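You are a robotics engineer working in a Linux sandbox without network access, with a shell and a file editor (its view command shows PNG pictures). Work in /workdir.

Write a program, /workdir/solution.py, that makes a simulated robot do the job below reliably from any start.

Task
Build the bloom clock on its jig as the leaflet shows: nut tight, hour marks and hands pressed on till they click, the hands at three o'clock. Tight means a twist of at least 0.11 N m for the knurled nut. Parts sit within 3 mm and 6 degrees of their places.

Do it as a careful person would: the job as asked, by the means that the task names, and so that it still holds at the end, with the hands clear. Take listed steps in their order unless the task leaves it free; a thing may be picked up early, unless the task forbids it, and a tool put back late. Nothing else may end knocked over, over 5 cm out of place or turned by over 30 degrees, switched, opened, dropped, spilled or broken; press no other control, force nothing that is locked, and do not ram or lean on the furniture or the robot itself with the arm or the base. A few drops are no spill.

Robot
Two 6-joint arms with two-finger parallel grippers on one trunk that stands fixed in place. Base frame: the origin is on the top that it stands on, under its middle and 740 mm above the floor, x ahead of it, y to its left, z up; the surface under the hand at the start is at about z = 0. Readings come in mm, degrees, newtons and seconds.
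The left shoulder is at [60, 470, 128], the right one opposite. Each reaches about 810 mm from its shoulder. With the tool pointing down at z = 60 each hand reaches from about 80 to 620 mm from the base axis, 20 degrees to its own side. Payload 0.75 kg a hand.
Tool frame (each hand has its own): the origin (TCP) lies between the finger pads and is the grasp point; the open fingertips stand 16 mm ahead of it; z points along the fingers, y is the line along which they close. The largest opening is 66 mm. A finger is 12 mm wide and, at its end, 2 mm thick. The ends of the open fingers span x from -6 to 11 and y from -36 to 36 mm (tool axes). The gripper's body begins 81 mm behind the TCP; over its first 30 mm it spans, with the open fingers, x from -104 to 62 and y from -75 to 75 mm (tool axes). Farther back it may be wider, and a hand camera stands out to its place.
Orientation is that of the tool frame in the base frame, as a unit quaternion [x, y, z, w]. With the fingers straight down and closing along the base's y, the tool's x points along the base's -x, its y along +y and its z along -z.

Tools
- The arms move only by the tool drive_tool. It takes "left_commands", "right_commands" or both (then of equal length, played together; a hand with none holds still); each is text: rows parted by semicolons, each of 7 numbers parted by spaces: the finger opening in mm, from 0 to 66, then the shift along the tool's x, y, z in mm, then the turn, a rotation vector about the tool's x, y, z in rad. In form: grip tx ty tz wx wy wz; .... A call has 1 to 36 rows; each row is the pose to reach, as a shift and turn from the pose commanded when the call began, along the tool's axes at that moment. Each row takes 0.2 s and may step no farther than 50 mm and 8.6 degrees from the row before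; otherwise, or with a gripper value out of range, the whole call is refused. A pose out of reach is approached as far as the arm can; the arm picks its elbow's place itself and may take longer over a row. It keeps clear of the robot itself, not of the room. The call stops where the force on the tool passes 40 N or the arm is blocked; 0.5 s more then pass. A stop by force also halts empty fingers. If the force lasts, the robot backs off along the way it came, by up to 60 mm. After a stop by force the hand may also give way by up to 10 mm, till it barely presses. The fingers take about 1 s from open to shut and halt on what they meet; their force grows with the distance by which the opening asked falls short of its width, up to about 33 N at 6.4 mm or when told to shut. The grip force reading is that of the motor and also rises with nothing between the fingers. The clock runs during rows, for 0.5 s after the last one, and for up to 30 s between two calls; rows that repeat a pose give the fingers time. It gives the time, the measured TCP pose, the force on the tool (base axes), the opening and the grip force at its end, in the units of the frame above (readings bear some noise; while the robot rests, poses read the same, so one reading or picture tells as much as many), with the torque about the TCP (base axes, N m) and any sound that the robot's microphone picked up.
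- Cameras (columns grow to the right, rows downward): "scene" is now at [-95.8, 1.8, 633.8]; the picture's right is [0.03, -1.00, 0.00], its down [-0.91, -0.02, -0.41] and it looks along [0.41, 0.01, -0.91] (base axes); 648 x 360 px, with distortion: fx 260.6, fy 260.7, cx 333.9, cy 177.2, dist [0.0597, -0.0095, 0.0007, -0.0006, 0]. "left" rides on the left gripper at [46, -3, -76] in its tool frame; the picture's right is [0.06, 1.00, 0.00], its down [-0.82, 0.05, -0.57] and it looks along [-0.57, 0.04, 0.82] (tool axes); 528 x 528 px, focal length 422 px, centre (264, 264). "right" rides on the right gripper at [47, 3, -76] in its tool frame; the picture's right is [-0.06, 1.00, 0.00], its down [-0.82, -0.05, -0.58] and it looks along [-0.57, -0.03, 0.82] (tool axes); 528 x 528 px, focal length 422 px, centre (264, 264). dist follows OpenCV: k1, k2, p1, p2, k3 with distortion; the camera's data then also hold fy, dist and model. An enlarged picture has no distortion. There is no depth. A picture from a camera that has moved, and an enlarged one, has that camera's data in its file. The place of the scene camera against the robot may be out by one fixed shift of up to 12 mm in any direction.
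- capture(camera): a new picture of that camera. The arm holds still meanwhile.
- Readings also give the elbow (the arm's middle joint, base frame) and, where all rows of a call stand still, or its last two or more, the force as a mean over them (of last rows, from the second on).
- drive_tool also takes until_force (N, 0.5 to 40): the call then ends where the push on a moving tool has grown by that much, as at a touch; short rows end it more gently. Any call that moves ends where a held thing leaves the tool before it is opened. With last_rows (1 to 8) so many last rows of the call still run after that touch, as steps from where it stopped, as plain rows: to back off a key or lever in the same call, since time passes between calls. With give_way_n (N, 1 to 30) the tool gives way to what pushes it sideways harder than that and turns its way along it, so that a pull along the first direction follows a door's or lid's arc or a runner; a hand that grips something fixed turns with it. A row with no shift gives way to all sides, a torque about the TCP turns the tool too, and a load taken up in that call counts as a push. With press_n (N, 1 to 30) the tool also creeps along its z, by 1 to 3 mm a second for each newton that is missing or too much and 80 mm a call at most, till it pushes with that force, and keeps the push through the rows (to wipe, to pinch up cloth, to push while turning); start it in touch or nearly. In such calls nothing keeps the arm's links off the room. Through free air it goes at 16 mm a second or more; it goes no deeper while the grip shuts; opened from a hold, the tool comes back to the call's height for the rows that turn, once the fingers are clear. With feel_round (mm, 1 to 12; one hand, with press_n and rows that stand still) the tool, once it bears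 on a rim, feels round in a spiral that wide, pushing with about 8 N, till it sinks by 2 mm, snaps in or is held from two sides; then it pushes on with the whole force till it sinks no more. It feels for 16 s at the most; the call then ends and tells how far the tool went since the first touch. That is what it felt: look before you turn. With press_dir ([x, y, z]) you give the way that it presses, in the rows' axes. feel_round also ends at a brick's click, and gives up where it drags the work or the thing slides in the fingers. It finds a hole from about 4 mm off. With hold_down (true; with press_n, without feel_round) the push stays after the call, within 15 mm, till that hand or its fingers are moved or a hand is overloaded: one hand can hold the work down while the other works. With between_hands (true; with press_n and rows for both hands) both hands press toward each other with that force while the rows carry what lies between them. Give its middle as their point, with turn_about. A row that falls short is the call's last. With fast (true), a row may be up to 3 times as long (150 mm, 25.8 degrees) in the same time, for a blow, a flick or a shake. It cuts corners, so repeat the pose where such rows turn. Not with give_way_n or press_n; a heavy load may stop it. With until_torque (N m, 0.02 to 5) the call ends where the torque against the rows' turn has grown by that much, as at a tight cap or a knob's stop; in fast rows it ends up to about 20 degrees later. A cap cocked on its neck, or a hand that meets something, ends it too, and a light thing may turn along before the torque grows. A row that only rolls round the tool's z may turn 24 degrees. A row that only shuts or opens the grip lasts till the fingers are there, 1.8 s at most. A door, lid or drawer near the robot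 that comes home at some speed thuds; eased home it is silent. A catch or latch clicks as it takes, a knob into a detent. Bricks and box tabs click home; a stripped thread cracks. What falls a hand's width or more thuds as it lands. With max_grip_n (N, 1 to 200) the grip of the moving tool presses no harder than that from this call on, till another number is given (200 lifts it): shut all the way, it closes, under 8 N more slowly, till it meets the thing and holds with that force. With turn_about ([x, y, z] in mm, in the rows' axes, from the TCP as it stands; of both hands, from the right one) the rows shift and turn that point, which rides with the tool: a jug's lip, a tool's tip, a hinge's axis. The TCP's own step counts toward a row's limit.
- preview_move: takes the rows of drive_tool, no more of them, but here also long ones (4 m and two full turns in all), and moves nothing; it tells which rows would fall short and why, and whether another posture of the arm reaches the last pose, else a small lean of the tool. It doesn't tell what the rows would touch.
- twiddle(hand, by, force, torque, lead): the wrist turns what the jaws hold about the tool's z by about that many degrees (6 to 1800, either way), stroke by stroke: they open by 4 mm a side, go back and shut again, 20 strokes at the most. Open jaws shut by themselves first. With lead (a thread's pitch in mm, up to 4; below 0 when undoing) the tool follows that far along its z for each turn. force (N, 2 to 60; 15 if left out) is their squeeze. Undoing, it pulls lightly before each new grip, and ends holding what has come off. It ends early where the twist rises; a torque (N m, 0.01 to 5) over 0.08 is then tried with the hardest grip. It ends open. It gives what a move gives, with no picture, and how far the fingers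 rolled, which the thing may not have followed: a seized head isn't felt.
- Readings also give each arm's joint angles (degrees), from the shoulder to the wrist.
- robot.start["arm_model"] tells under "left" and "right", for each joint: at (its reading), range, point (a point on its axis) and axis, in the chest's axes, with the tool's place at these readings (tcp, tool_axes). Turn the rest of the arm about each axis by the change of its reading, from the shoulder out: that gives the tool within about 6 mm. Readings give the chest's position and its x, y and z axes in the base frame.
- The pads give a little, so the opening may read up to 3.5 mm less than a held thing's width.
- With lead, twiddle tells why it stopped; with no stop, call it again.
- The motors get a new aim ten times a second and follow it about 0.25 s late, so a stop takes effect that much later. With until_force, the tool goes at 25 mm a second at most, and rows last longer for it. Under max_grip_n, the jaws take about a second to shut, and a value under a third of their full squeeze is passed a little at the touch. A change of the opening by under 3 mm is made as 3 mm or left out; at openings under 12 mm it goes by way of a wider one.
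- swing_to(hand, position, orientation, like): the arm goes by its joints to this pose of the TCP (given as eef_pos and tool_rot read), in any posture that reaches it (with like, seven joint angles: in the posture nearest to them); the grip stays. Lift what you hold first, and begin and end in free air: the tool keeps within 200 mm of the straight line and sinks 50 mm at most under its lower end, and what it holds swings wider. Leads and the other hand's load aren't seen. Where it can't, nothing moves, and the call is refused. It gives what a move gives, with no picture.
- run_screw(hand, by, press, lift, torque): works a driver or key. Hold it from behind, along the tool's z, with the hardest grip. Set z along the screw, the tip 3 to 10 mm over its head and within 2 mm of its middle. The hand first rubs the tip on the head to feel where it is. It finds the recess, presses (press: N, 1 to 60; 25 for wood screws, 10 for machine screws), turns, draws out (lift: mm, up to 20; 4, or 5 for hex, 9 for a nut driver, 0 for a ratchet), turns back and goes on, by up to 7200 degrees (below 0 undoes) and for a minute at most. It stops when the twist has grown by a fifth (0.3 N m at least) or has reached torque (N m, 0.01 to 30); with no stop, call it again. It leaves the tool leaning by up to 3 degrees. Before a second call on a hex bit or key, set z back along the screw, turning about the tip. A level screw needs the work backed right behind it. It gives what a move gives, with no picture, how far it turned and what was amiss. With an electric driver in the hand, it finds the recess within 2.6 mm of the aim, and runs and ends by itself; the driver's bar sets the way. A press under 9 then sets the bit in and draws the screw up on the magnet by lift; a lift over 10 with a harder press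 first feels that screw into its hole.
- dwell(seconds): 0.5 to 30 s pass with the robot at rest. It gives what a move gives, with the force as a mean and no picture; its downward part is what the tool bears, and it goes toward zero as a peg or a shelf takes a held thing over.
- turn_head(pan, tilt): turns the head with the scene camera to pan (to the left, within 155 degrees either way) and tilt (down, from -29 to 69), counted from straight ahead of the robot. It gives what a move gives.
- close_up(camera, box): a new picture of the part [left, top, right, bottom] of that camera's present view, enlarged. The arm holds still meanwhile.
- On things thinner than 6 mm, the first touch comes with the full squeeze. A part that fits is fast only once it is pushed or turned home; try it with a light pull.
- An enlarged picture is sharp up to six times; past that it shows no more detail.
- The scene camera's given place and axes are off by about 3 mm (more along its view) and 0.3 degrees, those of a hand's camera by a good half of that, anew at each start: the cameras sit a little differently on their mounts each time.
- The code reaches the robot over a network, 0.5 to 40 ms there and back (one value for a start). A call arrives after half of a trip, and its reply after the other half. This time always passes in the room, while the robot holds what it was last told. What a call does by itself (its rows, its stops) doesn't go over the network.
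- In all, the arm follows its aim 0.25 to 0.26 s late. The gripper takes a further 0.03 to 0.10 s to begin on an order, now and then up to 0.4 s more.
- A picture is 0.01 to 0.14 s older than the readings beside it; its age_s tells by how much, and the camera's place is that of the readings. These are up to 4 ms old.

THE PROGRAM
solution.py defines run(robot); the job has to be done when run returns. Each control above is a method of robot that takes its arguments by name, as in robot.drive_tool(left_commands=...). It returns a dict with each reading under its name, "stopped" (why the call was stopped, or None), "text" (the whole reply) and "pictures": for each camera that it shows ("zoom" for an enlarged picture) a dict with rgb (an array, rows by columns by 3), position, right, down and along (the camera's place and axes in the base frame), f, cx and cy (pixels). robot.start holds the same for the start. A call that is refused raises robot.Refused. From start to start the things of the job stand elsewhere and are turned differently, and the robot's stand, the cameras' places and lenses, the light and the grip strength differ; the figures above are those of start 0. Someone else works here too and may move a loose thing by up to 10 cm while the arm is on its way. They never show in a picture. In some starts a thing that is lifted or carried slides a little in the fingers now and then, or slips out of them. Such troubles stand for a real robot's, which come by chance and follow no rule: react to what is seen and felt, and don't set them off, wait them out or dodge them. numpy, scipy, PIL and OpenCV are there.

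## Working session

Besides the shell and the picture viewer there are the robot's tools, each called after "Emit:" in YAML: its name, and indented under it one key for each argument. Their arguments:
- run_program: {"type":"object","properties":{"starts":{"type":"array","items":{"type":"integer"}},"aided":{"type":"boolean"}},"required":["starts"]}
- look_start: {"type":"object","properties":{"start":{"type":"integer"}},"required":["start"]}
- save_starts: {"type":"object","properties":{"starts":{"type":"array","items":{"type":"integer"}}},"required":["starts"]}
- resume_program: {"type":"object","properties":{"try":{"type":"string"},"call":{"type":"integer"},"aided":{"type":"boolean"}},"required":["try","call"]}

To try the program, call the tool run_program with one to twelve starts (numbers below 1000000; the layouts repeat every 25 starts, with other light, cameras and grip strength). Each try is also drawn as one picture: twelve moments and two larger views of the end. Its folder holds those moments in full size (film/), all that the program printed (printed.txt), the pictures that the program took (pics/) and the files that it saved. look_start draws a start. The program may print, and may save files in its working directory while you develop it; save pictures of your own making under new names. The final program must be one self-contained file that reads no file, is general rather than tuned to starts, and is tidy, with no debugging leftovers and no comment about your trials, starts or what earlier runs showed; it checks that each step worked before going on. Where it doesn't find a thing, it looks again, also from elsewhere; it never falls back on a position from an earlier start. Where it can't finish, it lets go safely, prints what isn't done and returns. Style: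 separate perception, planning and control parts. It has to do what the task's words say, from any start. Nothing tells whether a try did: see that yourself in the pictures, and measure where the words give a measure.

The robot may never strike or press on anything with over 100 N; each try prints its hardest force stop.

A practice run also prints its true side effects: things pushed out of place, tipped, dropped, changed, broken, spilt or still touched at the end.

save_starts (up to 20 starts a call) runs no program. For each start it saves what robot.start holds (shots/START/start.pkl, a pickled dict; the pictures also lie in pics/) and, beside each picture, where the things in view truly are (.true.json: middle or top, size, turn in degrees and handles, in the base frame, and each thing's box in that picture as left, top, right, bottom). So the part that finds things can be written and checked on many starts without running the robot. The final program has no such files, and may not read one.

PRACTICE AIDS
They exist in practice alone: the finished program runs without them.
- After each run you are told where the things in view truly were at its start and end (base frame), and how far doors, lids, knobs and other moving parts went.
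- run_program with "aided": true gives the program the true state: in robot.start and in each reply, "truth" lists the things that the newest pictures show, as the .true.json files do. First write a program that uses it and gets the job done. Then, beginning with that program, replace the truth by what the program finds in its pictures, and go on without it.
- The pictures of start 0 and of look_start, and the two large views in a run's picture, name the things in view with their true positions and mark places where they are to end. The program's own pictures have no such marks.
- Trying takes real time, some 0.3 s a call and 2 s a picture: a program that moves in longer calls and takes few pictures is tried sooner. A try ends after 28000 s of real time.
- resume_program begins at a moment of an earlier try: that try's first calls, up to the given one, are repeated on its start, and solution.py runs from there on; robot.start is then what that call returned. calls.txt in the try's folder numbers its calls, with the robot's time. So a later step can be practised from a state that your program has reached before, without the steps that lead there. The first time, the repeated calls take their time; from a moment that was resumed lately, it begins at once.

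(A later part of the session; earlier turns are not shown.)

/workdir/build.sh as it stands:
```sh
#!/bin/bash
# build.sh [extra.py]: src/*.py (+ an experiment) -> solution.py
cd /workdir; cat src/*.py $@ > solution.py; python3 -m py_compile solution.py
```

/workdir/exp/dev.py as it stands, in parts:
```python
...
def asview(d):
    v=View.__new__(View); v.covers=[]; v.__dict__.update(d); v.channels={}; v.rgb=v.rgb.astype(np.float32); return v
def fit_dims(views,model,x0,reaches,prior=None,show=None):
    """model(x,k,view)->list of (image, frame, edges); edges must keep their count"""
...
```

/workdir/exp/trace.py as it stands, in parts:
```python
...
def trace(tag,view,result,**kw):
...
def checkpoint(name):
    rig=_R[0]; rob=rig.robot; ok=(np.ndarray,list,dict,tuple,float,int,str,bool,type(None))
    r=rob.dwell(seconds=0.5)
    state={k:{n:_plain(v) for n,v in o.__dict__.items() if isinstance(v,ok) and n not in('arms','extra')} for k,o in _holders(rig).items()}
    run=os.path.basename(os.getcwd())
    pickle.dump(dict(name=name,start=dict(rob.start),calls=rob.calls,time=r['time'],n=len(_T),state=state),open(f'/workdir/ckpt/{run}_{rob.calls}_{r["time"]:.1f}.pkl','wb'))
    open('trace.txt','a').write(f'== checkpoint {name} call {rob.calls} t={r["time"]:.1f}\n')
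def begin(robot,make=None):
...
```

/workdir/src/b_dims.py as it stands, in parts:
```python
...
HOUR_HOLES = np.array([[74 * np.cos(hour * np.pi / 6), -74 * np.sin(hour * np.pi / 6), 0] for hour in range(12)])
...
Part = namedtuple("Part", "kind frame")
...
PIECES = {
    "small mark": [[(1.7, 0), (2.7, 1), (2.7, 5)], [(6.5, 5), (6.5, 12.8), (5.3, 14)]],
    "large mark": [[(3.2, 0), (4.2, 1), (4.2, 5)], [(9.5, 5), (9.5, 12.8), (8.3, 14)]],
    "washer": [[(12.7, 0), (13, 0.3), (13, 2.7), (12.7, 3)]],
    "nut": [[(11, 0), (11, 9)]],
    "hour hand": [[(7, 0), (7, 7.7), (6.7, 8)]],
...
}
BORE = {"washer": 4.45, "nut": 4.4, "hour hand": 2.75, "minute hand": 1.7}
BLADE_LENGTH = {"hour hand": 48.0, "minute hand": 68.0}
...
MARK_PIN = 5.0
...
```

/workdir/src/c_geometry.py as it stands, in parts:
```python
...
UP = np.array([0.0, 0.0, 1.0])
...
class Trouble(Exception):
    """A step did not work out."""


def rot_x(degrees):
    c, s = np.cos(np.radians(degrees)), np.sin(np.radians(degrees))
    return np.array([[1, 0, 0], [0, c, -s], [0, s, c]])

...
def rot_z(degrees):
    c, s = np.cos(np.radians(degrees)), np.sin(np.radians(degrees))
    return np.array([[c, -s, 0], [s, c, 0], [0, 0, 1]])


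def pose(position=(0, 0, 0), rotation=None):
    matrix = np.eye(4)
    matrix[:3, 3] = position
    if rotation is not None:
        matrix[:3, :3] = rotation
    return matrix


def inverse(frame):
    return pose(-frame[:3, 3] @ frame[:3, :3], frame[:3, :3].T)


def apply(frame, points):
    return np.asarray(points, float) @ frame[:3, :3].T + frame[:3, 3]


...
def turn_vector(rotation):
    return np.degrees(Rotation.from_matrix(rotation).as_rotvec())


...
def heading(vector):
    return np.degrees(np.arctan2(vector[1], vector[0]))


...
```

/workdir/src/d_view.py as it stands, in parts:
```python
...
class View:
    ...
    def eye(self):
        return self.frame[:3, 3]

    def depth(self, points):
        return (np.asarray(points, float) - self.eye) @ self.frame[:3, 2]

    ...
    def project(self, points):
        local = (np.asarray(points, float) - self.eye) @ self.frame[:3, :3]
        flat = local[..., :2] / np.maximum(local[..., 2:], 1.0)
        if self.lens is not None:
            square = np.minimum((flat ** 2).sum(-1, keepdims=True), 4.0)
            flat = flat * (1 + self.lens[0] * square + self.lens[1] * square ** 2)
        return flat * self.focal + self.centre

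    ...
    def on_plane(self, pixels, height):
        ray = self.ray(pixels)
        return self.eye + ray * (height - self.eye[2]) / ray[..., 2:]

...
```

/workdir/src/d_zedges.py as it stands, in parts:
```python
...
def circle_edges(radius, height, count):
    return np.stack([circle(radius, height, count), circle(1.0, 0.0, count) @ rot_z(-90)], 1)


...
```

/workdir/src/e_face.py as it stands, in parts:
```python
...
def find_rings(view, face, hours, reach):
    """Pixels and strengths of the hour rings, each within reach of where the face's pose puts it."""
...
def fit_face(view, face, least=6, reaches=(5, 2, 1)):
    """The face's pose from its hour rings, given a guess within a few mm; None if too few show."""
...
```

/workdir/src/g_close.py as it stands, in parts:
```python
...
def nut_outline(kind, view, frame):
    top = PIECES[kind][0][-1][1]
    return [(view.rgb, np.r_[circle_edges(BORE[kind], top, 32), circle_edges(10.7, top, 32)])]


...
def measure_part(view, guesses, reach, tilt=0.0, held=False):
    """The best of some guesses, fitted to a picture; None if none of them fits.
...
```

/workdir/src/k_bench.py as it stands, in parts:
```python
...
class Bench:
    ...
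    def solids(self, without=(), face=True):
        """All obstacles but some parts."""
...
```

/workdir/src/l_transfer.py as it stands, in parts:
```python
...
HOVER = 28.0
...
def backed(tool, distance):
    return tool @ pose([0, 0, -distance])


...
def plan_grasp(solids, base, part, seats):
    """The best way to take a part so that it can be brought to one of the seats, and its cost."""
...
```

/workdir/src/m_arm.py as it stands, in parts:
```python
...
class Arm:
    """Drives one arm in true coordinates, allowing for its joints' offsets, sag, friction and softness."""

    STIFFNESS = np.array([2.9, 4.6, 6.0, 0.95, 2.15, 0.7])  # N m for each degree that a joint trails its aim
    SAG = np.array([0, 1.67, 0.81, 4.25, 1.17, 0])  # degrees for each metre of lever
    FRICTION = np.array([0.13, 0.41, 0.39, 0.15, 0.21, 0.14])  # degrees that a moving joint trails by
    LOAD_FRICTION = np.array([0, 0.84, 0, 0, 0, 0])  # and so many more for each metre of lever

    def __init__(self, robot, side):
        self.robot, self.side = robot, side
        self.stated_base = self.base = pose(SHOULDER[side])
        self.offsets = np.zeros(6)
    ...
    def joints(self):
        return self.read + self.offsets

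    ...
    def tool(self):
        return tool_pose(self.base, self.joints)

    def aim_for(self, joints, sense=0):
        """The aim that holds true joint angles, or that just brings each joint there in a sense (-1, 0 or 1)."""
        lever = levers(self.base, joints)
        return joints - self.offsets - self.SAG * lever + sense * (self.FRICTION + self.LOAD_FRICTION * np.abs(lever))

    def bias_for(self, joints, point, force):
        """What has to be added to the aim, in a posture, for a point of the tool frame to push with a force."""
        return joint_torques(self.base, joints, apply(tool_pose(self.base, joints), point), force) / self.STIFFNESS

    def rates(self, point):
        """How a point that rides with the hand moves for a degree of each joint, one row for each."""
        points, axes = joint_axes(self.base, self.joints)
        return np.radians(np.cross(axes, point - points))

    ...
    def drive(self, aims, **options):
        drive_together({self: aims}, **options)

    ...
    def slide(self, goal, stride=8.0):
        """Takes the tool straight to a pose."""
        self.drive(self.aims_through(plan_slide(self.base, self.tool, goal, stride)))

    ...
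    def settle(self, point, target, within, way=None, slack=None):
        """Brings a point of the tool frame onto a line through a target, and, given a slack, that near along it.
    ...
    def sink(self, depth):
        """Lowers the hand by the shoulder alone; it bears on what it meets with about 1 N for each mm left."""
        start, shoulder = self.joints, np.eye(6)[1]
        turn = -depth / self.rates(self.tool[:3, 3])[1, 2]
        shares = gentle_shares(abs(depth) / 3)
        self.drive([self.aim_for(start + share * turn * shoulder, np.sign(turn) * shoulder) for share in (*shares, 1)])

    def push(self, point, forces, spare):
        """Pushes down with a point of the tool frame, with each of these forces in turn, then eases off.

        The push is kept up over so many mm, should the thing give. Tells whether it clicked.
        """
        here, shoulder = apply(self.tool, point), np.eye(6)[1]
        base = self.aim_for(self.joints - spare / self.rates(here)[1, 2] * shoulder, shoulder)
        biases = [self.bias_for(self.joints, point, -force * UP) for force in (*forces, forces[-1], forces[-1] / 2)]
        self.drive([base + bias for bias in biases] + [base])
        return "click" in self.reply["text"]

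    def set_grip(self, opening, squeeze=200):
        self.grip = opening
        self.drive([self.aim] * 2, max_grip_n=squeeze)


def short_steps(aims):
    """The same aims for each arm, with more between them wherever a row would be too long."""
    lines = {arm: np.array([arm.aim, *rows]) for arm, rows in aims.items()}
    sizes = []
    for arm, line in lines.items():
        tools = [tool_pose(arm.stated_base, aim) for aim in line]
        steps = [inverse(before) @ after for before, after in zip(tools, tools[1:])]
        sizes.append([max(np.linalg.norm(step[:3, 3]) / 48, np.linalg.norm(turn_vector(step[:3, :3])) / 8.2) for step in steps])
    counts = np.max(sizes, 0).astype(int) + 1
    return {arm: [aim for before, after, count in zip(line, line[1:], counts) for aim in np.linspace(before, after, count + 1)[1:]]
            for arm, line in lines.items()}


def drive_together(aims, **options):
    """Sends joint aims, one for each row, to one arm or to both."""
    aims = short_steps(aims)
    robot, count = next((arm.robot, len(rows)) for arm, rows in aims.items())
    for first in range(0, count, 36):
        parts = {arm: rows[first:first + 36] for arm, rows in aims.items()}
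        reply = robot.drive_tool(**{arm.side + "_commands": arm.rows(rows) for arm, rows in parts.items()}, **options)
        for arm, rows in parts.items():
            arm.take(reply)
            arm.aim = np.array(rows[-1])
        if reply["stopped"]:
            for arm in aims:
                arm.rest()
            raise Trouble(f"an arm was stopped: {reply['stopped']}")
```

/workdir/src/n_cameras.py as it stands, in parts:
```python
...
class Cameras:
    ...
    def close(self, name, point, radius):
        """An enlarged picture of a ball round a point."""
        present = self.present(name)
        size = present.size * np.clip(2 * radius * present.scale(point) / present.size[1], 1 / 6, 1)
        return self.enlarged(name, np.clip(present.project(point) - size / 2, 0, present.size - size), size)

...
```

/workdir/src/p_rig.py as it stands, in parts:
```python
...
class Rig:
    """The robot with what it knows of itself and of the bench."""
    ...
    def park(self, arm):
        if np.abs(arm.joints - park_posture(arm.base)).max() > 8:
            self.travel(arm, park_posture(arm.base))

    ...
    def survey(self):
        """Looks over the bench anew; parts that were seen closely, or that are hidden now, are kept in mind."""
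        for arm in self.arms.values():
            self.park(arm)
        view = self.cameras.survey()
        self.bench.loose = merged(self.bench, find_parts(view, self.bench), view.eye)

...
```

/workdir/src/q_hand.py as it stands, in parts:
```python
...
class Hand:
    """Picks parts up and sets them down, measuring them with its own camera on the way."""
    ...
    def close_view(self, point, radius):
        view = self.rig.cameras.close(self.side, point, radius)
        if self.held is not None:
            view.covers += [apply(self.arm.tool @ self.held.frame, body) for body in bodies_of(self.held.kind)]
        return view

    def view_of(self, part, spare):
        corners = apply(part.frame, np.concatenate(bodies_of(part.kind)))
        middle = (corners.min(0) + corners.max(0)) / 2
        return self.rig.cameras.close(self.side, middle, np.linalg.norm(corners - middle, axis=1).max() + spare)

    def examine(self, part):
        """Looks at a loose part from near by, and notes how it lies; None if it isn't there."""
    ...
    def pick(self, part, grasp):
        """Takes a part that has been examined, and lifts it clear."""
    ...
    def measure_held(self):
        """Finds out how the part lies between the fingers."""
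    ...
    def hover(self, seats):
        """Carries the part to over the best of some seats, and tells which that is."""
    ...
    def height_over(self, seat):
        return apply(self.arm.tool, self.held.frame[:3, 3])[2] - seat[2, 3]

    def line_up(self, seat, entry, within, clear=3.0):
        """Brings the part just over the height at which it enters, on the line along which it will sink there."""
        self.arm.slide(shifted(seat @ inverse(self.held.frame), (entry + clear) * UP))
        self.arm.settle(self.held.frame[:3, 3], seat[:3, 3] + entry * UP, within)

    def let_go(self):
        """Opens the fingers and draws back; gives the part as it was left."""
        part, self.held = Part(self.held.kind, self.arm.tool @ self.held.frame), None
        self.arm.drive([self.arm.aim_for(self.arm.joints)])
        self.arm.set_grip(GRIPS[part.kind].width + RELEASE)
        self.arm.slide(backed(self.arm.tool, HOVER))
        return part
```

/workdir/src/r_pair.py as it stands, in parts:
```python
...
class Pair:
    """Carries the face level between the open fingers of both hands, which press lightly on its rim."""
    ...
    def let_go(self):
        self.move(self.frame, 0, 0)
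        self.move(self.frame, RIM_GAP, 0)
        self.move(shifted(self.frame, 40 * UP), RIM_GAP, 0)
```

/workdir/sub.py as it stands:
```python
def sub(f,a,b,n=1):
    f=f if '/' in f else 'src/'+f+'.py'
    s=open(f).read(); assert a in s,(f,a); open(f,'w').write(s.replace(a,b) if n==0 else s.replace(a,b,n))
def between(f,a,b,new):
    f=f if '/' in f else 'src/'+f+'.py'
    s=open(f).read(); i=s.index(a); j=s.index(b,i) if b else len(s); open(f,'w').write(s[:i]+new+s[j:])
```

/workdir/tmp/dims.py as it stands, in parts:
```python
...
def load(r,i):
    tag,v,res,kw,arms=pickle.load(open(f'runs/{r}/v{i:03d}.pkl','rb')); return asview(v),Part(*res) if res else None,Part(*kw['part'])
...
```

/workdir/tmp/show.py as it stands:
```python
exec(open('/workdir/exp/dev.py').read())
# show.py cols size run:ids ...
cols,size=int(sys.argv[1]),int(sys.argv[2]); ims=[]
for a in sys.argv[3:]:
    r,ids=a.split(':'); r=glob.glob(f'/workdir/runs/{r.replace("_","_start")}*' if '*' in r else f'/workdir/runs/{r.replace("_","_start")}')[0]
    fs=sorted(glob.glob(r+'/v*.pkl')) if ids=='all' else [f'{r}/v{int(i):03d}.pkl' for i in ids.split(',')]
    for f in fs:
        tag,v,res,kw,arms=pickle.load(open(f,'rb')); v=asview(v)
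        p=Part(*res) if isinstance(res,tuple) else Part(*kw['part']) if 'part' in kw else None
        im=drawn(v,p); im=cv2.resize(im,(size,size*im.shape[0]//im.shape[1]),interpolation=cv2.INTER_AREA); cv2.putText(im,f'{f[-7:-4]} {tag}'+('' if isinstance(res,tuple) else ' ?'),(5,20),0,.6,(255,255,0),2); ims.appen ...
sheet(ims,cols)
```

View /workdir/tmp/a.png

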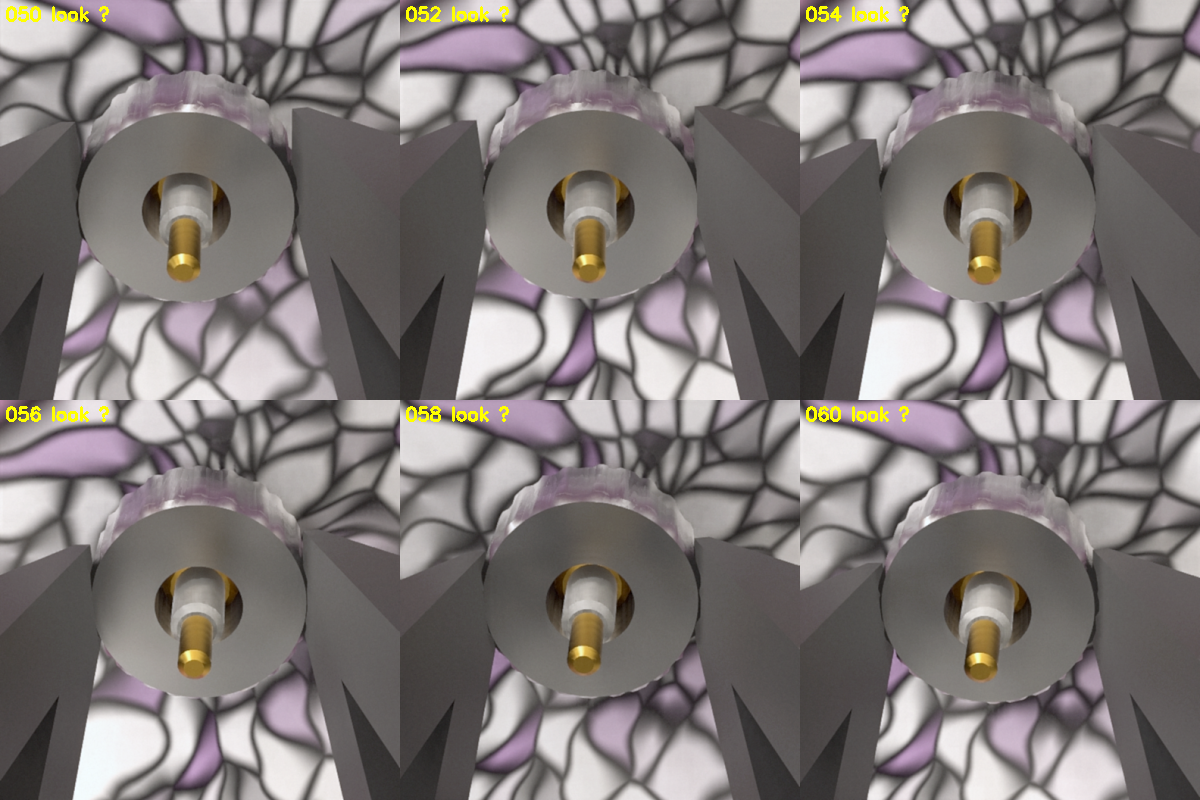

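```bash
cd /workdir
cat > tmp/ed.py <<'E'
import sys; sys.path.insert(0,'/workdir')
from sub import *
sub('m_arm','''        sizes.append([max(np.linalg.norm(step[:3, 3]) / 48, np.linalg.norm(turn_vector(step[:3, :3])) / 8.2) for step in steps])
''','''        turns = np.where(np.abs(np.diff(line[:, :5], axis=0)).max(1) < 1e-9, 23.0, 8.2)
        sizes.append([max(np.linalg.norm(step[:3, 3]) / 48, np.linalg.norm(turn_vector(step[:3, :3])) / most) for step, most in zip(steps, turns)])
''')
E
python3 tmp/ed.py; cat > exp/e14.py <<'E'
def make(robot):
    rig=Rig(robot); rig.extra=dict(hand=Hand(rig,'right'),pair=Pair(rig)); return rig
def job(robot):
    rig,stage=begin(robot,make); B=rig.bench; H=rig.extra['hand']; P=rig.extra['pair']; a=H.arm
    nut=Part('nut',pose([310.06,-57.62,70.46])); H.held=None
    def tr(tag):
        r=rig.robot.capture(camera='scene')
        open('trace.txt','a').write(tag+' '+'; '.join(t['name'][:8]+str([t[k] for k in('centre','yaw','tilt')]) for t in r.get('truth',[]) if any(w in t['name'] for w in('nut','clock face','movement')))+'\n')
    def roll(to,step=20,**o):
        s=a.aim.copy(); n=int(abs(to-s[5])/step)+1
        a.drive([np.r_[s[:5],q] for q in np.linspace(s[5],to,n+1)[1:]],**o)
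    tip=np.array([0,0,16.]); sh=np.eye(6)[1]
    def look():
        v=H.view_of(nut,6); m=measure_part(v,[nut],3,1.0,held=True); trace('nut',v,m,part=nut); return m or nut
    def urge(mm): a.drive([a.aim_for(a.joints-mm/a.rates(a.tool[:3,3])[1,2]*sh,sh)])
    urge(2.5); roll(150,12); tr('first')
    for k in range(9):
        a.drive([a.aim_for(a.joints)]); a.set_grip(31); roll(-150); nut=look()
        a.settle(tip,nut.frame[:3,3]+3.5*UP,.35,UP,.6)
        a.set_grip(0); urge(1.5); q=a.joints[5]
        try: roll(150,12,until_torque=0.06)
        except Trouble as t: trace('stop',None,None,why=str(t),q=a.joints[5]); break
        finally: trace('stroke',None,None,tq=a.reply['right_ft_torque'],F=a.reply['right_wrist_force'],p=apply(a.tool,tip),op=a.opening); tr('after')
    checkpoint('nut near')
E
./build.sh exp/trace.py exp/e14.py
```

```text
(no output)
```

Emit:
resume_program:
  try: "030_start0"
  call: 229
  aided: true

```text
start 0: the program ran to its end; ended at 447 s after 89 calls; force stops 0; side effects: ck nut is still touched; picture: runs/032_start0/film.png
truly, at the start (base frame, mm): clock movement middle [197.0, -165.0, 25.0], turned 7.0 degrees; rubber washer middle [353.0, -357.0, 23.0], turned -90.0 degrees; painted clock face middle [250.0, 177.0, 48.0], turned -124.0 degrees; knurled nut middle [252.0, -284.0, 5.0], turned -14.0 degrees; large hour mark middle [427.0, -141.0, 7.0], turned -92.0 degrees; small hour mark middle [233.0, -239.0, 7.0], turned -153.0 degrees; large hour mark middle [454.0, -228.0, 7.0], turned -1.0 degrees; small hour mark middle [317.0, -283.0, 14.0], turned -90.0 degrees; small hour mark middle [269.0, -338.0, 7.0], turned -66.0 degrees; large hour mark middle [494.0, -352.0, 7.0], turned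 22.0 degrees; small hour mark middle [272.0, -184.0, 7.0], turned 124.0 degrees; small hour mark middle [353.0, -247.0, 14.0], turned -90.0 degrees; large hour mark middle [389.0, -319.0, 14.0], turned -90.0 degrees; small hour mark middle [353.0, -283.0, 14.0], turned -90.0 degrees; small hour mark middle [466.0, -282.0, 7.0], turned -144.0 degrees; hour hand middle [148.0, -296.0, 4.0], turned 35.0 degrees
truly, at the end (base frame, mm): clock movement middle [308.0, -60.0, 66.0], turned 1.0 degrees; painted clock face middle [308.0, -60.0, 63.0], turned -88.0 degrees; knurled nut middle [308.0, -60.0, 70.0], turned -5.0 degrees; small hour mark middle [233.0, -239.0, 7.0], turned -153.0 degrees; large hour mark middle [454.0, -228.0, 7.0], turned -1.0 degrees; small hour mark middle [272.0, -184.0, 7.0], turned 124.0 degrees; small hour mark middle [353.0, -247.0, 14.0], turned -90.0 degrees; large hour mark middle [389.0, -319.0, 14.0], turned -90.0 degrees; hour hand middle [148.0, -296.0, 4.0], turned 35.0 degrees; minute hand middle [218.0, -434.0, 4.0], turned -146.0 degrees; pin holder middle [353.0, -283.0, 13.0], turned -90.0 degrees; face rest middle [250.0, 177.0, 23.0], turned -124.0 degrees; leaflet middle [601.0, -87.0, 133.0], turned -87.0 degrees; oak frame strip middle [312.0, 359.0, 11.0], turned 180.0 degrees; oak frame strip middle [308.0, 411.0, 11.0], turned -1.0 degrees; oak frame strip middle [312.0, 463.0, 11.0], turned -179.0 degrees
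resumed /workdir/ckpt/030_start0_229_291.4.pkl 291.4
```

```bash
cd /workdir; cat runs/032_start0/trace.txt | cut -c1-200; tail -n 8 runs/032_start0/drive.txt | cut -c1-260; python3 tmp/show.py 4 380 032_0:all
```

```text
first clock mo[[309.0, -59.0, 65.0], 0.0, 1]; painted [[309.0, -60.0, 62.0], -90.0, 0]; knurled [[309.0, -59.0, 75.0], -147.0, 1]; minute h[[218.0, -434.0, 4.0], -146.0, 0]
 49 t=301 nut nut [309.46 -57.1   68.9 ] tilt 0.1 ([(0.92, 'nu', 0)], 0.96) d=[-0.6   0.52 -1.56] [-0.1   0.09  0.  ]
 50 t=303 settle ok=1.0 secs=2.3 miss=[-0.04 -0.04  0.48]
 51 t=315 stroke tq=[ 0.47 -0.21  0.05] F=[ -6.9 -12.6  -0.5] p=[309.88 -57.39  71.09] op=20.6
after clock mo[[308.0, -60.0, 65.0], -1.0, 0]; painted [[309.0, -60.0, 62.0], -90.0, 0]; knurled [[308.0, -60.0, 74.0], -84.0, 0]; minute h[[218.0, -434.0, 4.0], -146.0, 0]
 52 t=321 nut nut [309.22 -57.03  67.99] tilt 0.4 ([(0.95, 'nu', 0)], 0.96) d=[-0.24  0.07 -0.92] [-0.13  0.19  0.  ]
 53 t=324 settle ok=1.0 secs=3.4 miss=[ 0.13  0.16 -0.16]
 54 t=336 stroke tq=[-0.04 -0.04  0.08] F=[-1.  -4.3  3.7] p=[309.89 -57.32  71.22] op=20.5
after clock mo[[308.0, -59.0, 65.0], 0.0, 1]; painted [[309.0, -60.0, 63.0], -90.0, 1]; knurled [[308.0, -59.0, 74.0], -20.0, 1]; minute h[[218.0, -434.0, 4.0], -146.0, 0]
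 55 t=341 nut nut [309.32 -57.02  67.  ] tilt 0.3 ([(0.92, 'nu', 0)], 0.94) d=[ 0.1   0.01 -0.98] [-0.02 -0.34  0.  ]
 56 t=346 settle ok=1.0 secs=4.5 miss=[-0.17 -0.19  0.4 ]
 57 t=358 stroke tq=[ 0.47 -0.15  0.06] F=[ -6.4 -13.2   0.1] p=[310.05 -56.69  69.06] op=20.3
after clock mo[[308.0, -59.0, 65.0], 0.0, 0]; painted [[309.0, -60.0, 62.0], -90.0, 0]; knurled [[308.0, -59.0, 73.0], 45.0, 0]; minute h[[218.0, -434.0, 4.0], -146.0, 0]
 58 t=363 nut nut [309.48 -57.54  66.44] tilt 0.2 ([(0.95, 'nu', 0)], 0.95) d=[ 0.15 -0.51 -0.56] [ 0.17 -0.07 -0.  ]
 59 t=366 settle ok=1.0 secs=3.5 miss=[0.25 0.05 0.02]
 60 t=376 stroke tq=[0.04 0.17 0.03] F=[-2.2 -5.   2.4] p=[309.6  -57.51  69.  ] op=20.3
after clock mo[[308.0, -60.0, 65.0], -1.0, 1]; painted [[308.0, -60.0, 62.0], -90.0, 0]; knurled [[308.0, -59.0, 72.0], 105.0, 1]; minute h[[218.0, -434.0, 4.0], -146.0, 0]
 61 t=381 nut nut [309.1  -57.07  65.36] tilt 0.3 ([(0.92, 'nu', 0)], 0.94) d=[-0.37  0.47 -1.08] [-0.13  0.3  -0.  ]
 62 t=384 settle ok=1.0 secs=2.3 miss=[ 0.02 -0.08 -0.56]
 63 t=396 stroke tq=[-0.31  0.23  0.09] F=[2.4 2.  5. ] p=[309.7  -57.23  68.48] op=20.3
after clock mo[[308.0, -60.0, 65.0], 0.0, 1]; painted [[308.0, -60.0, 62.0], -90.0, 0]; knurled [[308.0, -59.0, 71.0], 165.0, 1]; minute h[[218.0, -434.0, 4.0], -146.0, 0]
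 64 t=401 nut nut [308.89 -57.05  64.66] tilt 0.1 ([(0.97, 'nu', 0)], 0.94) d=[-0.22  0.02 -0.7 ] [ 0.1  -0.14  0.  ]
 65 t=410 settle ok=1.0 secs=9.0 miss=[-0.   -0.34 -0.08]
 66 t=422 stroke tq=[ 0.26 -0.07  0.04] F=[-4.9 -8.8  0.5] p=[309.98 -57.5   67.38] op=20.3
after clock mo[[308.0, -59.0, 65.0], 0.0, 1]; painted [[308.0, -60.0, 62.0], -89.0, 0]; knurled [[308.0, -59.0, 70.0], -135.0, 1]; minute h[[218.0, -434.0, 4.0], -146.0, 0]
 67 t=428 nut nut [308.84 -57.15  63.92] tilt 0.3 ([(0.92, 'nu', 0)], 0.95) d=[-0.04 -0.1  -0.74] [-0.06  0.22 -0.  ]
 68 t=434 settle ok=1.0 secs=6.8 miss=[ 0.24  0.01 -0.29]
 69 t=446 stop why=an arm was stopped: stopped in row 20 (right hand): the torque grew by the amount asked; the commanded pose is now the measured one q=78.84
 70 t=446 stroke tq=[ 0.3  -0.17  0.  ] F=[-2.6 -4.5  0.3] p=[310.96 -57.63  66.8 ] op=20.6
after clock mo[[308.0, -60.0, 66.0], 1.0, 0]; painted [[308.0, -60.0, 63.0], -88.0, 0]; knurled [[308.0, -60.0, 70.0], -5.0, 0]; minute h[[218.0, -434.0, 4.0], -146.0, 0]
== checkpoint nut near call 318 t=446.8
429.9 r n=3 [309.65 -57.29  84.3 ] q=[  59.4   31.    71.8   -1.8   80.4 -150.6] F=[-1.5 -3.  -2.4] op=31.4 gf=0.0  
431.1 r n=3 [309.01 -56.3   84.12] q=[  59.5   31.1   71.8   -1.9   80.3 -150.6] F=[4.5 7.3 1.1] op=31.4 gf=0.0  
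432.2 r n=3 [309.31 -56.3   84.02] q=[  59.6   31.1   71.8   -2.    80.2 -150.6] F=[4.5 5.7 0.2] op=31.4 gf=0.1  
433.3 r n=3 [309.51 -56.59  83.09] q=[  59.5   31.1   71.9   -2.    80.2 -150.5] F=[-2.1 -4.  -2.8] op=31.4 gf=0.1  
434.5 r n=3 [308.78 -56.1   83.68] q=[  59.6   31.3   71.6   -2.    80.5 -150.5] F=[-3.2 -5.9 -3.7] op=31.4 gf=0.1  
435.6 r n=2 [308.99 -56.1   83.8 ] q=[  59.6   31.1   71.7   -2.    80.3 -150.5] F=[-2.4 -4.3 -0.3] op=20.5 gf=32.9  
436.3 r n=1 [309.09 -56.2   83.9 ] q=[  59.6   31.1   71.7   -2.    80.3 -150.5] F=[-5.1 -8.1  1.2] op=20.5 gf=32.6  
445.8 r n=25 [311.13 -56.58  82.76] q=[59.4 31.4 71.4 -2.  80.4 78.8] F=[-2.6 -4.5  0.3] op=20.6 gf=33.3  
```

View /workdir/tmp/a.png

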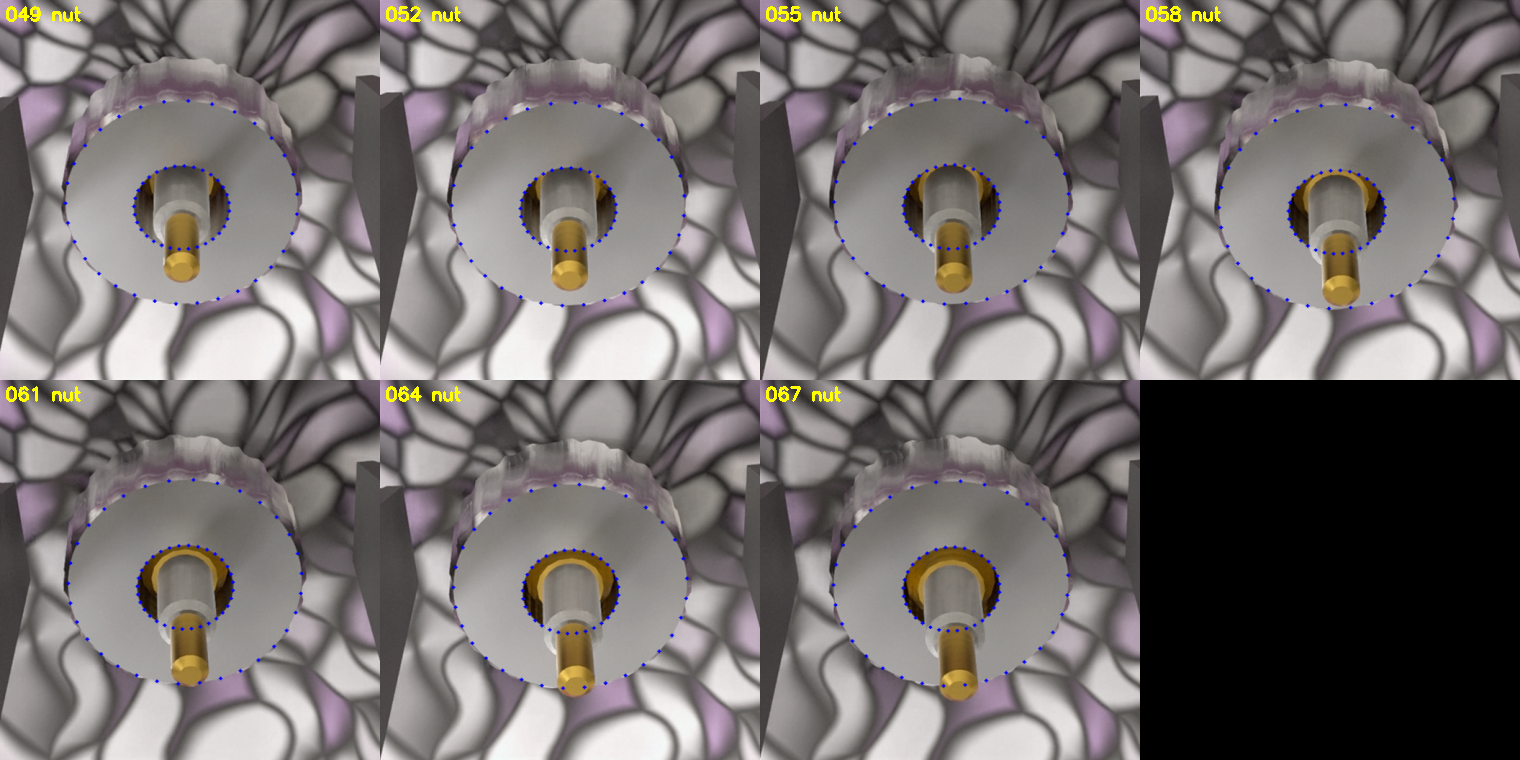

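```bash
cd /workdir; cat > tmp/t.py <<'E'
exec(open('/workdir/exp/dev.py').read())
for r,n,z in (('030',32,0),('030',33,0),('030',48,71.17),('032',49,70.75),('032',55,69.09),('032',61,67.42),('032',67,65.75)):
    tag,v,res,kw,arms=pickle.load(open(f'runs/{r}_start0/v{n:03d}.pkl','rb')); v=asview(v); f=res[1]
    p=v.on_plane(v.project(f[:3,3]+9*UP),z+9)
    out=[]
    for R0 in (4.4,10.7):
        def model(x,k,v): return [(v.rgb,pose([x[0],x[1],z+9]),circle_edges(x[2],0,48))]
        x,e=fit_dims([v],model,[p[0],p[1],R0],(0.5,0.3,.2)); out+=[x,round(e,3)]
    print(r,n,*out,round(v.depth(p),1), arms['right'][0][:3,3])
E
python3 tmp/t.py
```

```text
030 32 [ 255.65 -281.67    4.34] 0.007 [ 255.65 -281.67   10.53] 0.01 180.3 [ 231.7  -305.64   95.95]
030 33 [ 255.51 -281.87    4.34] 0.005 [ 255.51 -281.88   10.51] 0.008 120.3 [ 255.8  -282.02   46.41]
030 48 [309.98 -57.87   4.38] 0.008 [309.98 -57.87  10.54] 0.026 97.3 [310.49 -56.99  89.96]
032 49 [310.45 -56.62   4.32] 0.006 [310.43 -56.63  10.47] 0.015 98.0 [311.31 -56.98  89.47]
032 55 [310.4 -56.4   4.3] 0.005 [310.38 -56.4   10.43] 0.011 97.2 [310.39 -56.69  87.5 ]
032 61 [310.2  -56.44   4.3 ] 0.004 [310.18 -56.45  10.44] 0.011 96.4 [309.82 -56.67  85.08]
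032 67 [309.83 -56.56   4.31] 0.005 [309.81 -56.57  10.47] 0.012 97.5 [310.14 -56.69  84.23]
```

```bash
cd /workdir; cat > tmp/ed.py <<'E'
import sys; sys.path.insert(0,'/workdir')
from sub import *
sub('b_dims','"nut": 4.4','"nut": 4.33')
sub('b_dims','"nut": [[(11, 0), (11, 9)]]','"nut": [[(11, 0), (11, 8.5), (10.5, 9)]]')
sub('g_close','''    top = PIECES[kind][0][-1][1]
    return [(view.rgb, np.r_[circle_edges(BORE[kind], top, 32), circle_edges(10.7, top, 32)])]''','''    radius, top = PIECES[kind][0][-1]
    return [(view.rgb, np.r_[circle_edges(BORE[kind], top, 32), circle_edges(radius, top, 32)])]''')
between('exp/e14.py','    urge(2.5)',None,'''    for k in range(24):
        s=a.aim.copy(); s[5]+=3.5; a.drive([s]*4)
        r=a.reply; trace('step',None,None,q=a.joints[5],lag=a.aim[5]-a.read[5],tq=r['right_ft_torque'],F=r['right_wrist_force'],op=a.opening,s=' '.join(l for l in r['text'].split('\\n') if not l.startswith(('left','right','time','chest','head'))))
        if k%3==2: tr('after')
''')
E
python3 tmp/ed.py; ./build.sh exp/trace.py exp/e14.py
```

```text
(no output)
```

Emit:
resume_program:
  try: "032_start0"
  call: 318
  aided: true

```text
start 0: the program ran to its end; ended at 479 s after 32 calls; force stops 0; side effects: ck nut is still touched; picture: runs/033_start0/film.png
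truly, at the start (base frame, mm): clock movement middle [197.0, -165.0, 25.0], turned 7.0 degrees; rubber washer middle [353.0, -357.0, 23.0], turned -90.0 degrees; painted clock face middle [250.0, 177.0, 48.0], turned -124.0 degrees; knurled nut middle [252.0, -284.0, 5.0], turned -14.0 degrees; large hour mark middle [427.0, -141.0, 7.0], turned -92.0 degrees; small hour mark middle [233.0, -239.0, 7.0], turned -153.0 degrees; large hour mark middle [454.0, -228.0, 7.0], turned -1.0 degrees; small hour mark middle [317.0, -283.0, 14.0], turned -90.0 degrees; small hour mark middle [269.0, -338.0, 7.0], turned -66.0 degrees; large hour mark middle [494.0, -352.0, 7.0], turned 22.0 degrees; small hour mark middle [272.0, -184.0, 7.0], turned 124.0 degrees; small hour mark middle [353.0, -247.0, 14.0], turned -90.0 degrees; large hour mark middle [389.0, -319.0, 14.0], turned -90.0 degrees; small hour mark middle [353.0, -283.0, 14.0], turned -90.0 degrees; small hour mark middle [466.0, -282.0, 7.0], turned -144.0 degrees; hour hand middle [148.0, -296.0, 4.0], turned 35.0 degrees
truly, at the end (base frame, mm): clock movement middle [308.0, -60.0, 66.0], turned -1.0 degrees; painted clock face middle [308.0, -61.0, 63.0], turned -91.0 degrees; knurled nut middle [308.0, -61.0, 71.0], turned -15.0 degrees; large hour mark middle [427.0, -141.0, 7.0], turned -92.0 degrees; small hour mark middle [233.0, -239.0, 7.0], turned -153.0 degrees; large hour mark middle [454.0, -228.0, 7.0], turned -1.0 degrees; small hour mark middle [317.0, -283.0, 14.0], turned -90.0 degrees; small hour mark middle [269.0, -338.0, 7.0], turned -66.0 degrees; small hour mark middle [272.0, -184.0, 7.0], turned 124.0 degrees; small hour mark middle [353.0, -247.0, 14.0], turned -90.0 degrees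; large hour mark middle [389.0, -319.0, 14.0], turned -90.0 degrees; hour hand middle [148.0, -296.0, 4.0], turned 35.0 degrees; minute hand middle [218.0, -434.0, 4.0], turned -146.0 degrees; pin holder middle [353.0, -283.0, 13.0], turned -90.0 degrees; face rest middle [250.0, 177.0, 23.0], turned -124.0 degrees; leaflet middle [601.0, -87.0, 133.0], turned -87.0 degrees
resumed /workdir/ckpt/032_start0_318_446.8.pkl 446.8
```

```bash
cd /workdir; cat runs/033_start0/trace.txt | cut -c1-150; ls runs/033_start0; cat runs/033_start0/printed.txt | head
```

```text
 71 t=448 step q=81.6 lag=0.95 tq=[0.03 0.2  0.2 ] F=[3.7 5.5 2.1] op=20.6 s=
 72 t=450 step q=85.13 lag=0.92 tq=[0.1  0.04 0.28] F=[1.5 1.8 0.9] op=20.6 s=
 73 t=451 step q=88.44 lag=1.11 tq=[0.05 0.15 0.31] F=[2.9 3.8 1.1] op=20.6 s=
after clock mo[[308.0, -60.0, 66.0], -1.0, 1]; painted [[308.0, -60.0, 63.0], -90.0, 1]; knurled [[308.0, -60.0, 70.0], -11.0, 1]; minute h[[218.0, -4
 74 t=452 step q=91.77 lag=1.28 tq=[-0.02  0.17  0.27] F=[3.3 3.9 0.4] op=20.6 s=
 75 t=454 step q=95.37 lag=1.18 tq=[0.04 0.09 0.27] F=[2.5 3.9 0.5] op=20.8 s=
 76 t=455 step q=98.61 lag=1.43 tq=[ 0.05 -0.07  0.32] F=[ 0.9 -0.4  0.2] op=21.0 s=
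after clock mo[[308.0, -60.0, 66.0], -1.0, 1]; painted [[308.0, -60.0, 63.0], -90.0, 1]; knurled [[308.0, -60.0, 70.0], -13.0, 1]; minute h[[218.0, -4
 77 t=456 step q=102.58 lag=0.96 tq=[ 0.26 -0.09  0.23] F=[-2.  -4.3  0.9] op=21.0 s=
 78 t=458 step q=106.6 lag=0.45 tq=[0.1  0.03 0.12] F=[-0.3 -2.5 -0.2] op=21.0 s=
 79 t=459 step q=110.18 lag=0.37 tq=[ 0.07 -0.16  0.1 ] F=[-2.2 -4.1  0.2] op=20.6 s=
after clock mo[[308.0, -60.0, 66.0], -1.0, 1]; painted [[308.0, -60.0, 63.0], -90.0, 1]; knurled [[308.0, -60.0, 70.0], -13.0, 1]; minute h[[218.0, -4
 80 t=460 step q=113.47 lag=0.58 tq=[-0.26  0.11  0.11] F=[4.4 8.2 2.4] op=20.6 s=
 81 t=461 step q=117.02 lag=0.53 tq=[-0.02  0.04  0.2 ] F=[-0.1 -1.4  0.4] op=20.5 s=
 82 t=463 step q=119.9 lag=1.14 tq=[0.07 0.04 0.29] F=[-1.1 -2.8 -0.7] op=20.5 s=
after clock mo[[308.0, -60.0, 66.0], -1.0, 1]; painted [[308.0, -60.0, 63.0], -90.0, 1]; knurled [[308.0, -60.0, 70.0], -13.0, 1]; minute h[[218.0, -4
 83 t=464 step q=123.11 lag=1.44 tq=[ 0.31 -0.11  0.38] F=[-3.2 -7.7  0.3] op=20.5 s=
 84 t=465 step q=126.81 lag=1.24 tq=[ 0.29 -0.11  0.29] F=[-4.9 -7.7 -0.3] op=20.6 s=
 85 t=467 step q=130.41 lag=1.14 tq=[-0.08 -0.04  0.32] F=[-2.5 -3.5  0.2] op=20.8 s=
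after clock mo[[308.0, -60.0, 66.0], -1.0, 1]; painted [[308.0, -60.0, 63.0], -90.0, 1]; knurled [[308.0, -60.0, 71.0], -15.0, 1]; minute h[[218.0, -4
 86 t=468 step q=134.07 lag=0.98 tq=[-0.11  0.15  0.19] F=[0.9 2.5 0.4] op=20.8 s=
 87 t=469 step q=137.93 lag=0.62 tq=[-0.15  0.17  0.12] F=[1.3 2.2 1.4] op=20.8 s=
 88 t=471 step q=141.52 lag=0.53 tq=[-0.38  0.06  0.12] F=[2.6 6.8 1.3] op=20.6 s=
after clock mo[[308.0, -60.0, 66.0], -1.0, 1]; painted [[308.0, -60.0, 63.0], -90.0, 1]; knurled [[308.0, -60.0, 70.0], -15.0, 1]; minute h[[218.0, -4
 89 t=472 step q=145.23 lag=0.32 tq=[-0.26  0.2   0.05] F=[1.7 4.1 0.8] op=20.5 s=
 90 t=473 step q=148.34 lag=0.71 tq=[ 0.32 -0.22  0.15] F=[-5.9 -8.1  0.2] op=20.3 s=
 91 t=475 step q=151.3 lag=1.25 tq=[ 0.2  -0.17  0.3 ] F=[-2.8 -3.2  0.9] op=20.3 s=
after clock mo[[308.0, -60.0, 66.0], -1.0, 0]; painted [[308.0, -60.0, 63.0], -91.0, 0]; knurled [[308.0, -60.0, 70.0], -15.0, 0]; minute h[[218.0, -4
 92 t=476 step q=154.81 lag=1.24 tq=[ 0.25 -0.19  0.34] F=[-2.1 -3.   0. ] op=20.3 s=
 93 t=477 step q=158.36 lag=1.19 tq=[ 0.12 -0.14  0.3 ] F=[-2.9 -2.9  0.3] op=20.3 s=
 94 t=479 step q=161.65 lag=1.4 tq=[-0.33  0.15  0.31] F=[3.  7.8 0.4] op=20.6 s=
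after clock mo[[308.0, -60.0, 66.0], -1.0, 1]; painted [[308.0, -61.0, 63.0], -91.0, 1]; knurled [[308.0, -61.0, 71.0], -15.0, 1]; minute h[[218.0, -4
calls.txt
drive.txt
film
film.png
pics
printed.txt
solution.py
tau.txt
trace.txt
resumed /workdir/ckpt/032_start0_318_446.8.pkl 446.8
```

```bash
cd /workdir
cat > tmp/ed.py <<'E'
import sys; sys.path.insert(0,'/workdir')
from sub import *
sub('m_arm','2.15, 0.7]','2.15, 0.25]')
sub('c_geometry','''    """A step did not work out."""
''','''    """A step did not work out."""


class Stopped(Trouble):
    """An arm was stopped on its way."""
''')
sub('m_arm','raise Trouble(f"an arm was stopped','raise Stopped(f"an arm was stopped')
between('m_arm','    def push(','    def set_grip','''    def bearing_down(self, depth):
        """The aim at which the hand follows by so many mm if what it bears on gives way."""
        shoulder = np.eye(6)[1]
        return self.aim_for(self.joints - depth / self.rates(self.tool[:3, 3])[1, 2] * shoulder, shoulder)

    def relax(self):
        self.drive([self.aim_for(self.joints)])

    def push(self, point, force, depth):
        """Pushes down with a point of the tool frame, ever harder up to a force, and eases off; tells whether it clicked."""
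        base, bias = self.bearing_down(depth), self.bias_for(self.joints, point, -force * UP)
        self.drive([base + share * bias for share in (0.2, 0.4, 0.6, 0.8, 1, 1, 1, 0.5, 0)])
        trace("push", None, None, force=force, F=self.reply[self.side + "_wrist_force"], p=apply(self.tool, point))
        return "click" in self.reply["text"]

    def roll_to(self, angle, **options):
        """Rolls the hand about its own axis, to an angle of the last joint."""
        count = int(abs(angle - self.aim[5]) / (12 if options else 22)) + 1
        self.drive([np.r_[self.aim[:5], value] for value in np.linspace(self.aim[5], angle, count + 1)[1:]], **options)

    def twist(self, torque):
        """Rolls on by small steps till the hand twists this hard; gives the hardest twist that it felt."""
        felt = 0.0
        for _ in range(40):
            self.drive([self.aim + 0.25 * self.STIFFNESS[5] ** -1 * max(torque - felt, 0.1) * 4 * np.eye(6)[5]] * 3)
            felt = max(felt, -np.dot(self.reply[self.side + "_ft_torque"], self.tool[:3, 2]))
            trace("twist", None, None, q=self.joints[5], tq=self.reply[self.side + "_ft_torque"])
            if felt >= torque:
                break
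        return felt

''')
sub('m_arm','self.aim + 0.25 * self.STIFFNESS[5] ** -1 * max(torque - felt, 0.1) * 4 * np.eye(6)[5]','self.aim + max(torque - felt, 0.12) / self.STIFFNESS[5] * np.eye(6)[5]')
sub('q_hand','self.arm.drive([self.arm.aim_for(self.arm.joints)])','self.arm.relax()')
E
python3 tmp/ed.py; cat > exp/e15.py <<'E'
def make(robot):
    rig=Rig(robot); rig.extra=dict(hand=Hand(rig,'right'),pair=Pair(rig)); return rig
def fetch(H,kind,seats):
    rig,B=H.rig,H.bench
    rig.survey()
    for cand in [p for p in B.loose if p.kind==kind]:
        part=H.examine(cand)
        if part is None or part.kind!=kind: continue
        cost,grasp=plan_grasp(B.solids([part]),H.arm.base,part,seats)
        if grasp is None: continue
        H.pick(part,grasp); return
def job(robot):
    rig,stage=begin(robot,make); B=rig.bench; H=rig.extra['hand']; a=H.arm
    def tr(tag,words):
        r=rig.robot.capture(camera='scene')
        open('trace.txt','a').write(tag+' '+'; '.join(t['name'][:8]+str([t[k] for k in('centre','yaw','tilt')]) for t in r.get('truth',[]) if any(w in t['name'] for w in words) and t['centre'][2]>50)+'\n')
    if stage=='nut near':
        H.held=None
        a.drive([a.bearing_down(1.0)]); a.twist(0.23); a.relax(); a.set_grip(31); a.slide(backed(a.tool,HOVER)); rig.park(a); tr('nut',('nut','face','movem'))
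        view=rig.cameras.close('scene',B.face[:3,3],110); f=fit_face(view,B.face); trace('final',view,f,off=f[:3,3]-B.face[:3,3],turn=turn_vector(f[:3,:3]@B.face[:3,:3].T)); B.face=f
        B.fitted.append(Part('nut',pose(f[:3,3])))
        checkpoint('nut')
    for kind,hours in (('large mark',[9]),('small mark',[1])):
        F=pose([*B.face[:2,3],65],rot_z(heading(B.face[:3,0])))
        seats=[(0,F@pose(HOUR_HOLES[h]-MARK_PIN*UP)) for h in hours]
        fetch(H,kind,seats); seat=H.hover(seats)
        v=H.close_view(seat[:3,3]+5*UP,14); px,st=find_rings(v,F,hours,3); p=v.on_plane(px[0],65); trace('ring',v,None,d=p-seat[:3,3],st=st)
        seat=pose(p-5*UP,seat[:3,:3])
        H.line_up(seat,5,0.35); a.sink(H.height_over(seat)+1); trace('sunk',None,None,h=H.height_over(seat),off=apply(inverse(seat)@a.tool@H.held.frame,[0,0,0])); H.measure_held(); tr('sunk',('mark',))
        for f in (4,8,12,16,20,24,28):
            c=a.push(H.held.frame[:3,3],f,H.height_over(seat)+1); trace('pushed',None,None,h=H.height_over(seat),c=c)
            if c or H.height_over(seat)<.1: break
        tr('pushed',('mark',)); H.measure_held()
        p=H.let_go(); v=H.view_of(p,6); m=measure_part(v,[Part(kind,seat)],3,held=True); trace('left',v,m,part=Part(kind,seat)); B.fitted.append(Part(kind,seat))
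E
./build.sh exp/trace.py exp/e15.py
```

```text
(no output)
```

Emit:
resume_program:
  try: "032_start0"
  call: 318
  aided: true

```text
start 0: the program ran to its end; ended at 539 s after 101 calls; force stops 0; side effects: none; picture: runs/034_start0/film.png
truly, at the start (base frame, mm): clock movement middle [197.0, -165.0, 25.0], turned 7.0 degrees; rubber washer middle [353.0, -357.0, 23.0], turned -90.0 degrees; painted clock face middle [250.0, 177.0, 48.0], turned -124.0 degrees; knurled nut middle [252.0, -284.0, 5.0], turned -14.0 degrees; large hour mark middle [427.0, -141.0, 7.0], turned -92.0 degrees; small hour mark middle [233.0, -239.0, 7.0], turned -153.0 degrees; large hour mark middle [454.0, -228.0, 7.0], turned -1.0 degrees; small hour mark middle [317.0, -283.0, 14.0], turned -90.0 degrees; small hour mark middle [269.0, -338.0, 7.0], turned -66.0 degrees; large hour mark middle [494.0, -352.0, 7.0], turned 22.0 degrees; small hour mark middle [272.0, -184.0, 7.0], turned 124.0 degrees; small hour mark middle [353.0, -247.0, 14.0], turned -90.0 degrees; large hour mark middle [389.0, -319.0, 14.0], turned -90.0 degrees; small hour mark middle [353.0, -283.0, 14.0], turned -90.0 degrees; small hour mark middle [466.0, -282.0, 7.0], turned -144.0 degrees; hour hand middle [148.0, -296.0, 4.0], turned 35.0 degrees
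truly, at the end (base frame, mm): painted clock face middle [308.0, -60.0, 62.0], turned -89.0 degrees; knurled nut middle [308.0, -60.0, 69.0], turned -6.0 degrees; large hour mark middle [427.0, -141.0, 7.0], turned -92.0 degrees; small hour mark middle [233.0, -239.0, 7.0], turned -153.0 degrees; large hour mark middle [454.0, -228.0, 7.0], turned -1.0 degrees; large hour mark middle [494.0, -352.0, 7.0], turned 22.0 degrees; small hour mark middle [272.0, -184.0, 7.0], turned 124.0 degrees; small hour mark middle [372.0, -96.0, 67.0], turned -88.0 degrees; large hour mark middle [307.0, 14.0, 67.0], turned 4.0 degrees; small hour mark middle [353.0, -284.0, 14.0], turned -90.0 degrees; hour hand middle [148.0, -296.0, 4.0], turned 35.0 degrees; minute hand middle [218.0, -434.0, 4.0], turned -146.0 degrees; pin holder middle [353.0, -284.0, 13.0], turned -90.0 degrees; leaflet middle [601.0, -87.0, 133.0], turned -87.0 degrees; oak frame strip middle [312.0, 359.0, 11.0], turned 180.0 degrees; oak frame strip middle [308.0, 411.0, 11.0], turned -1.0 degrees
resumed /workdir/ckpt/032_start0_318_446.8.pkl 446.8
```

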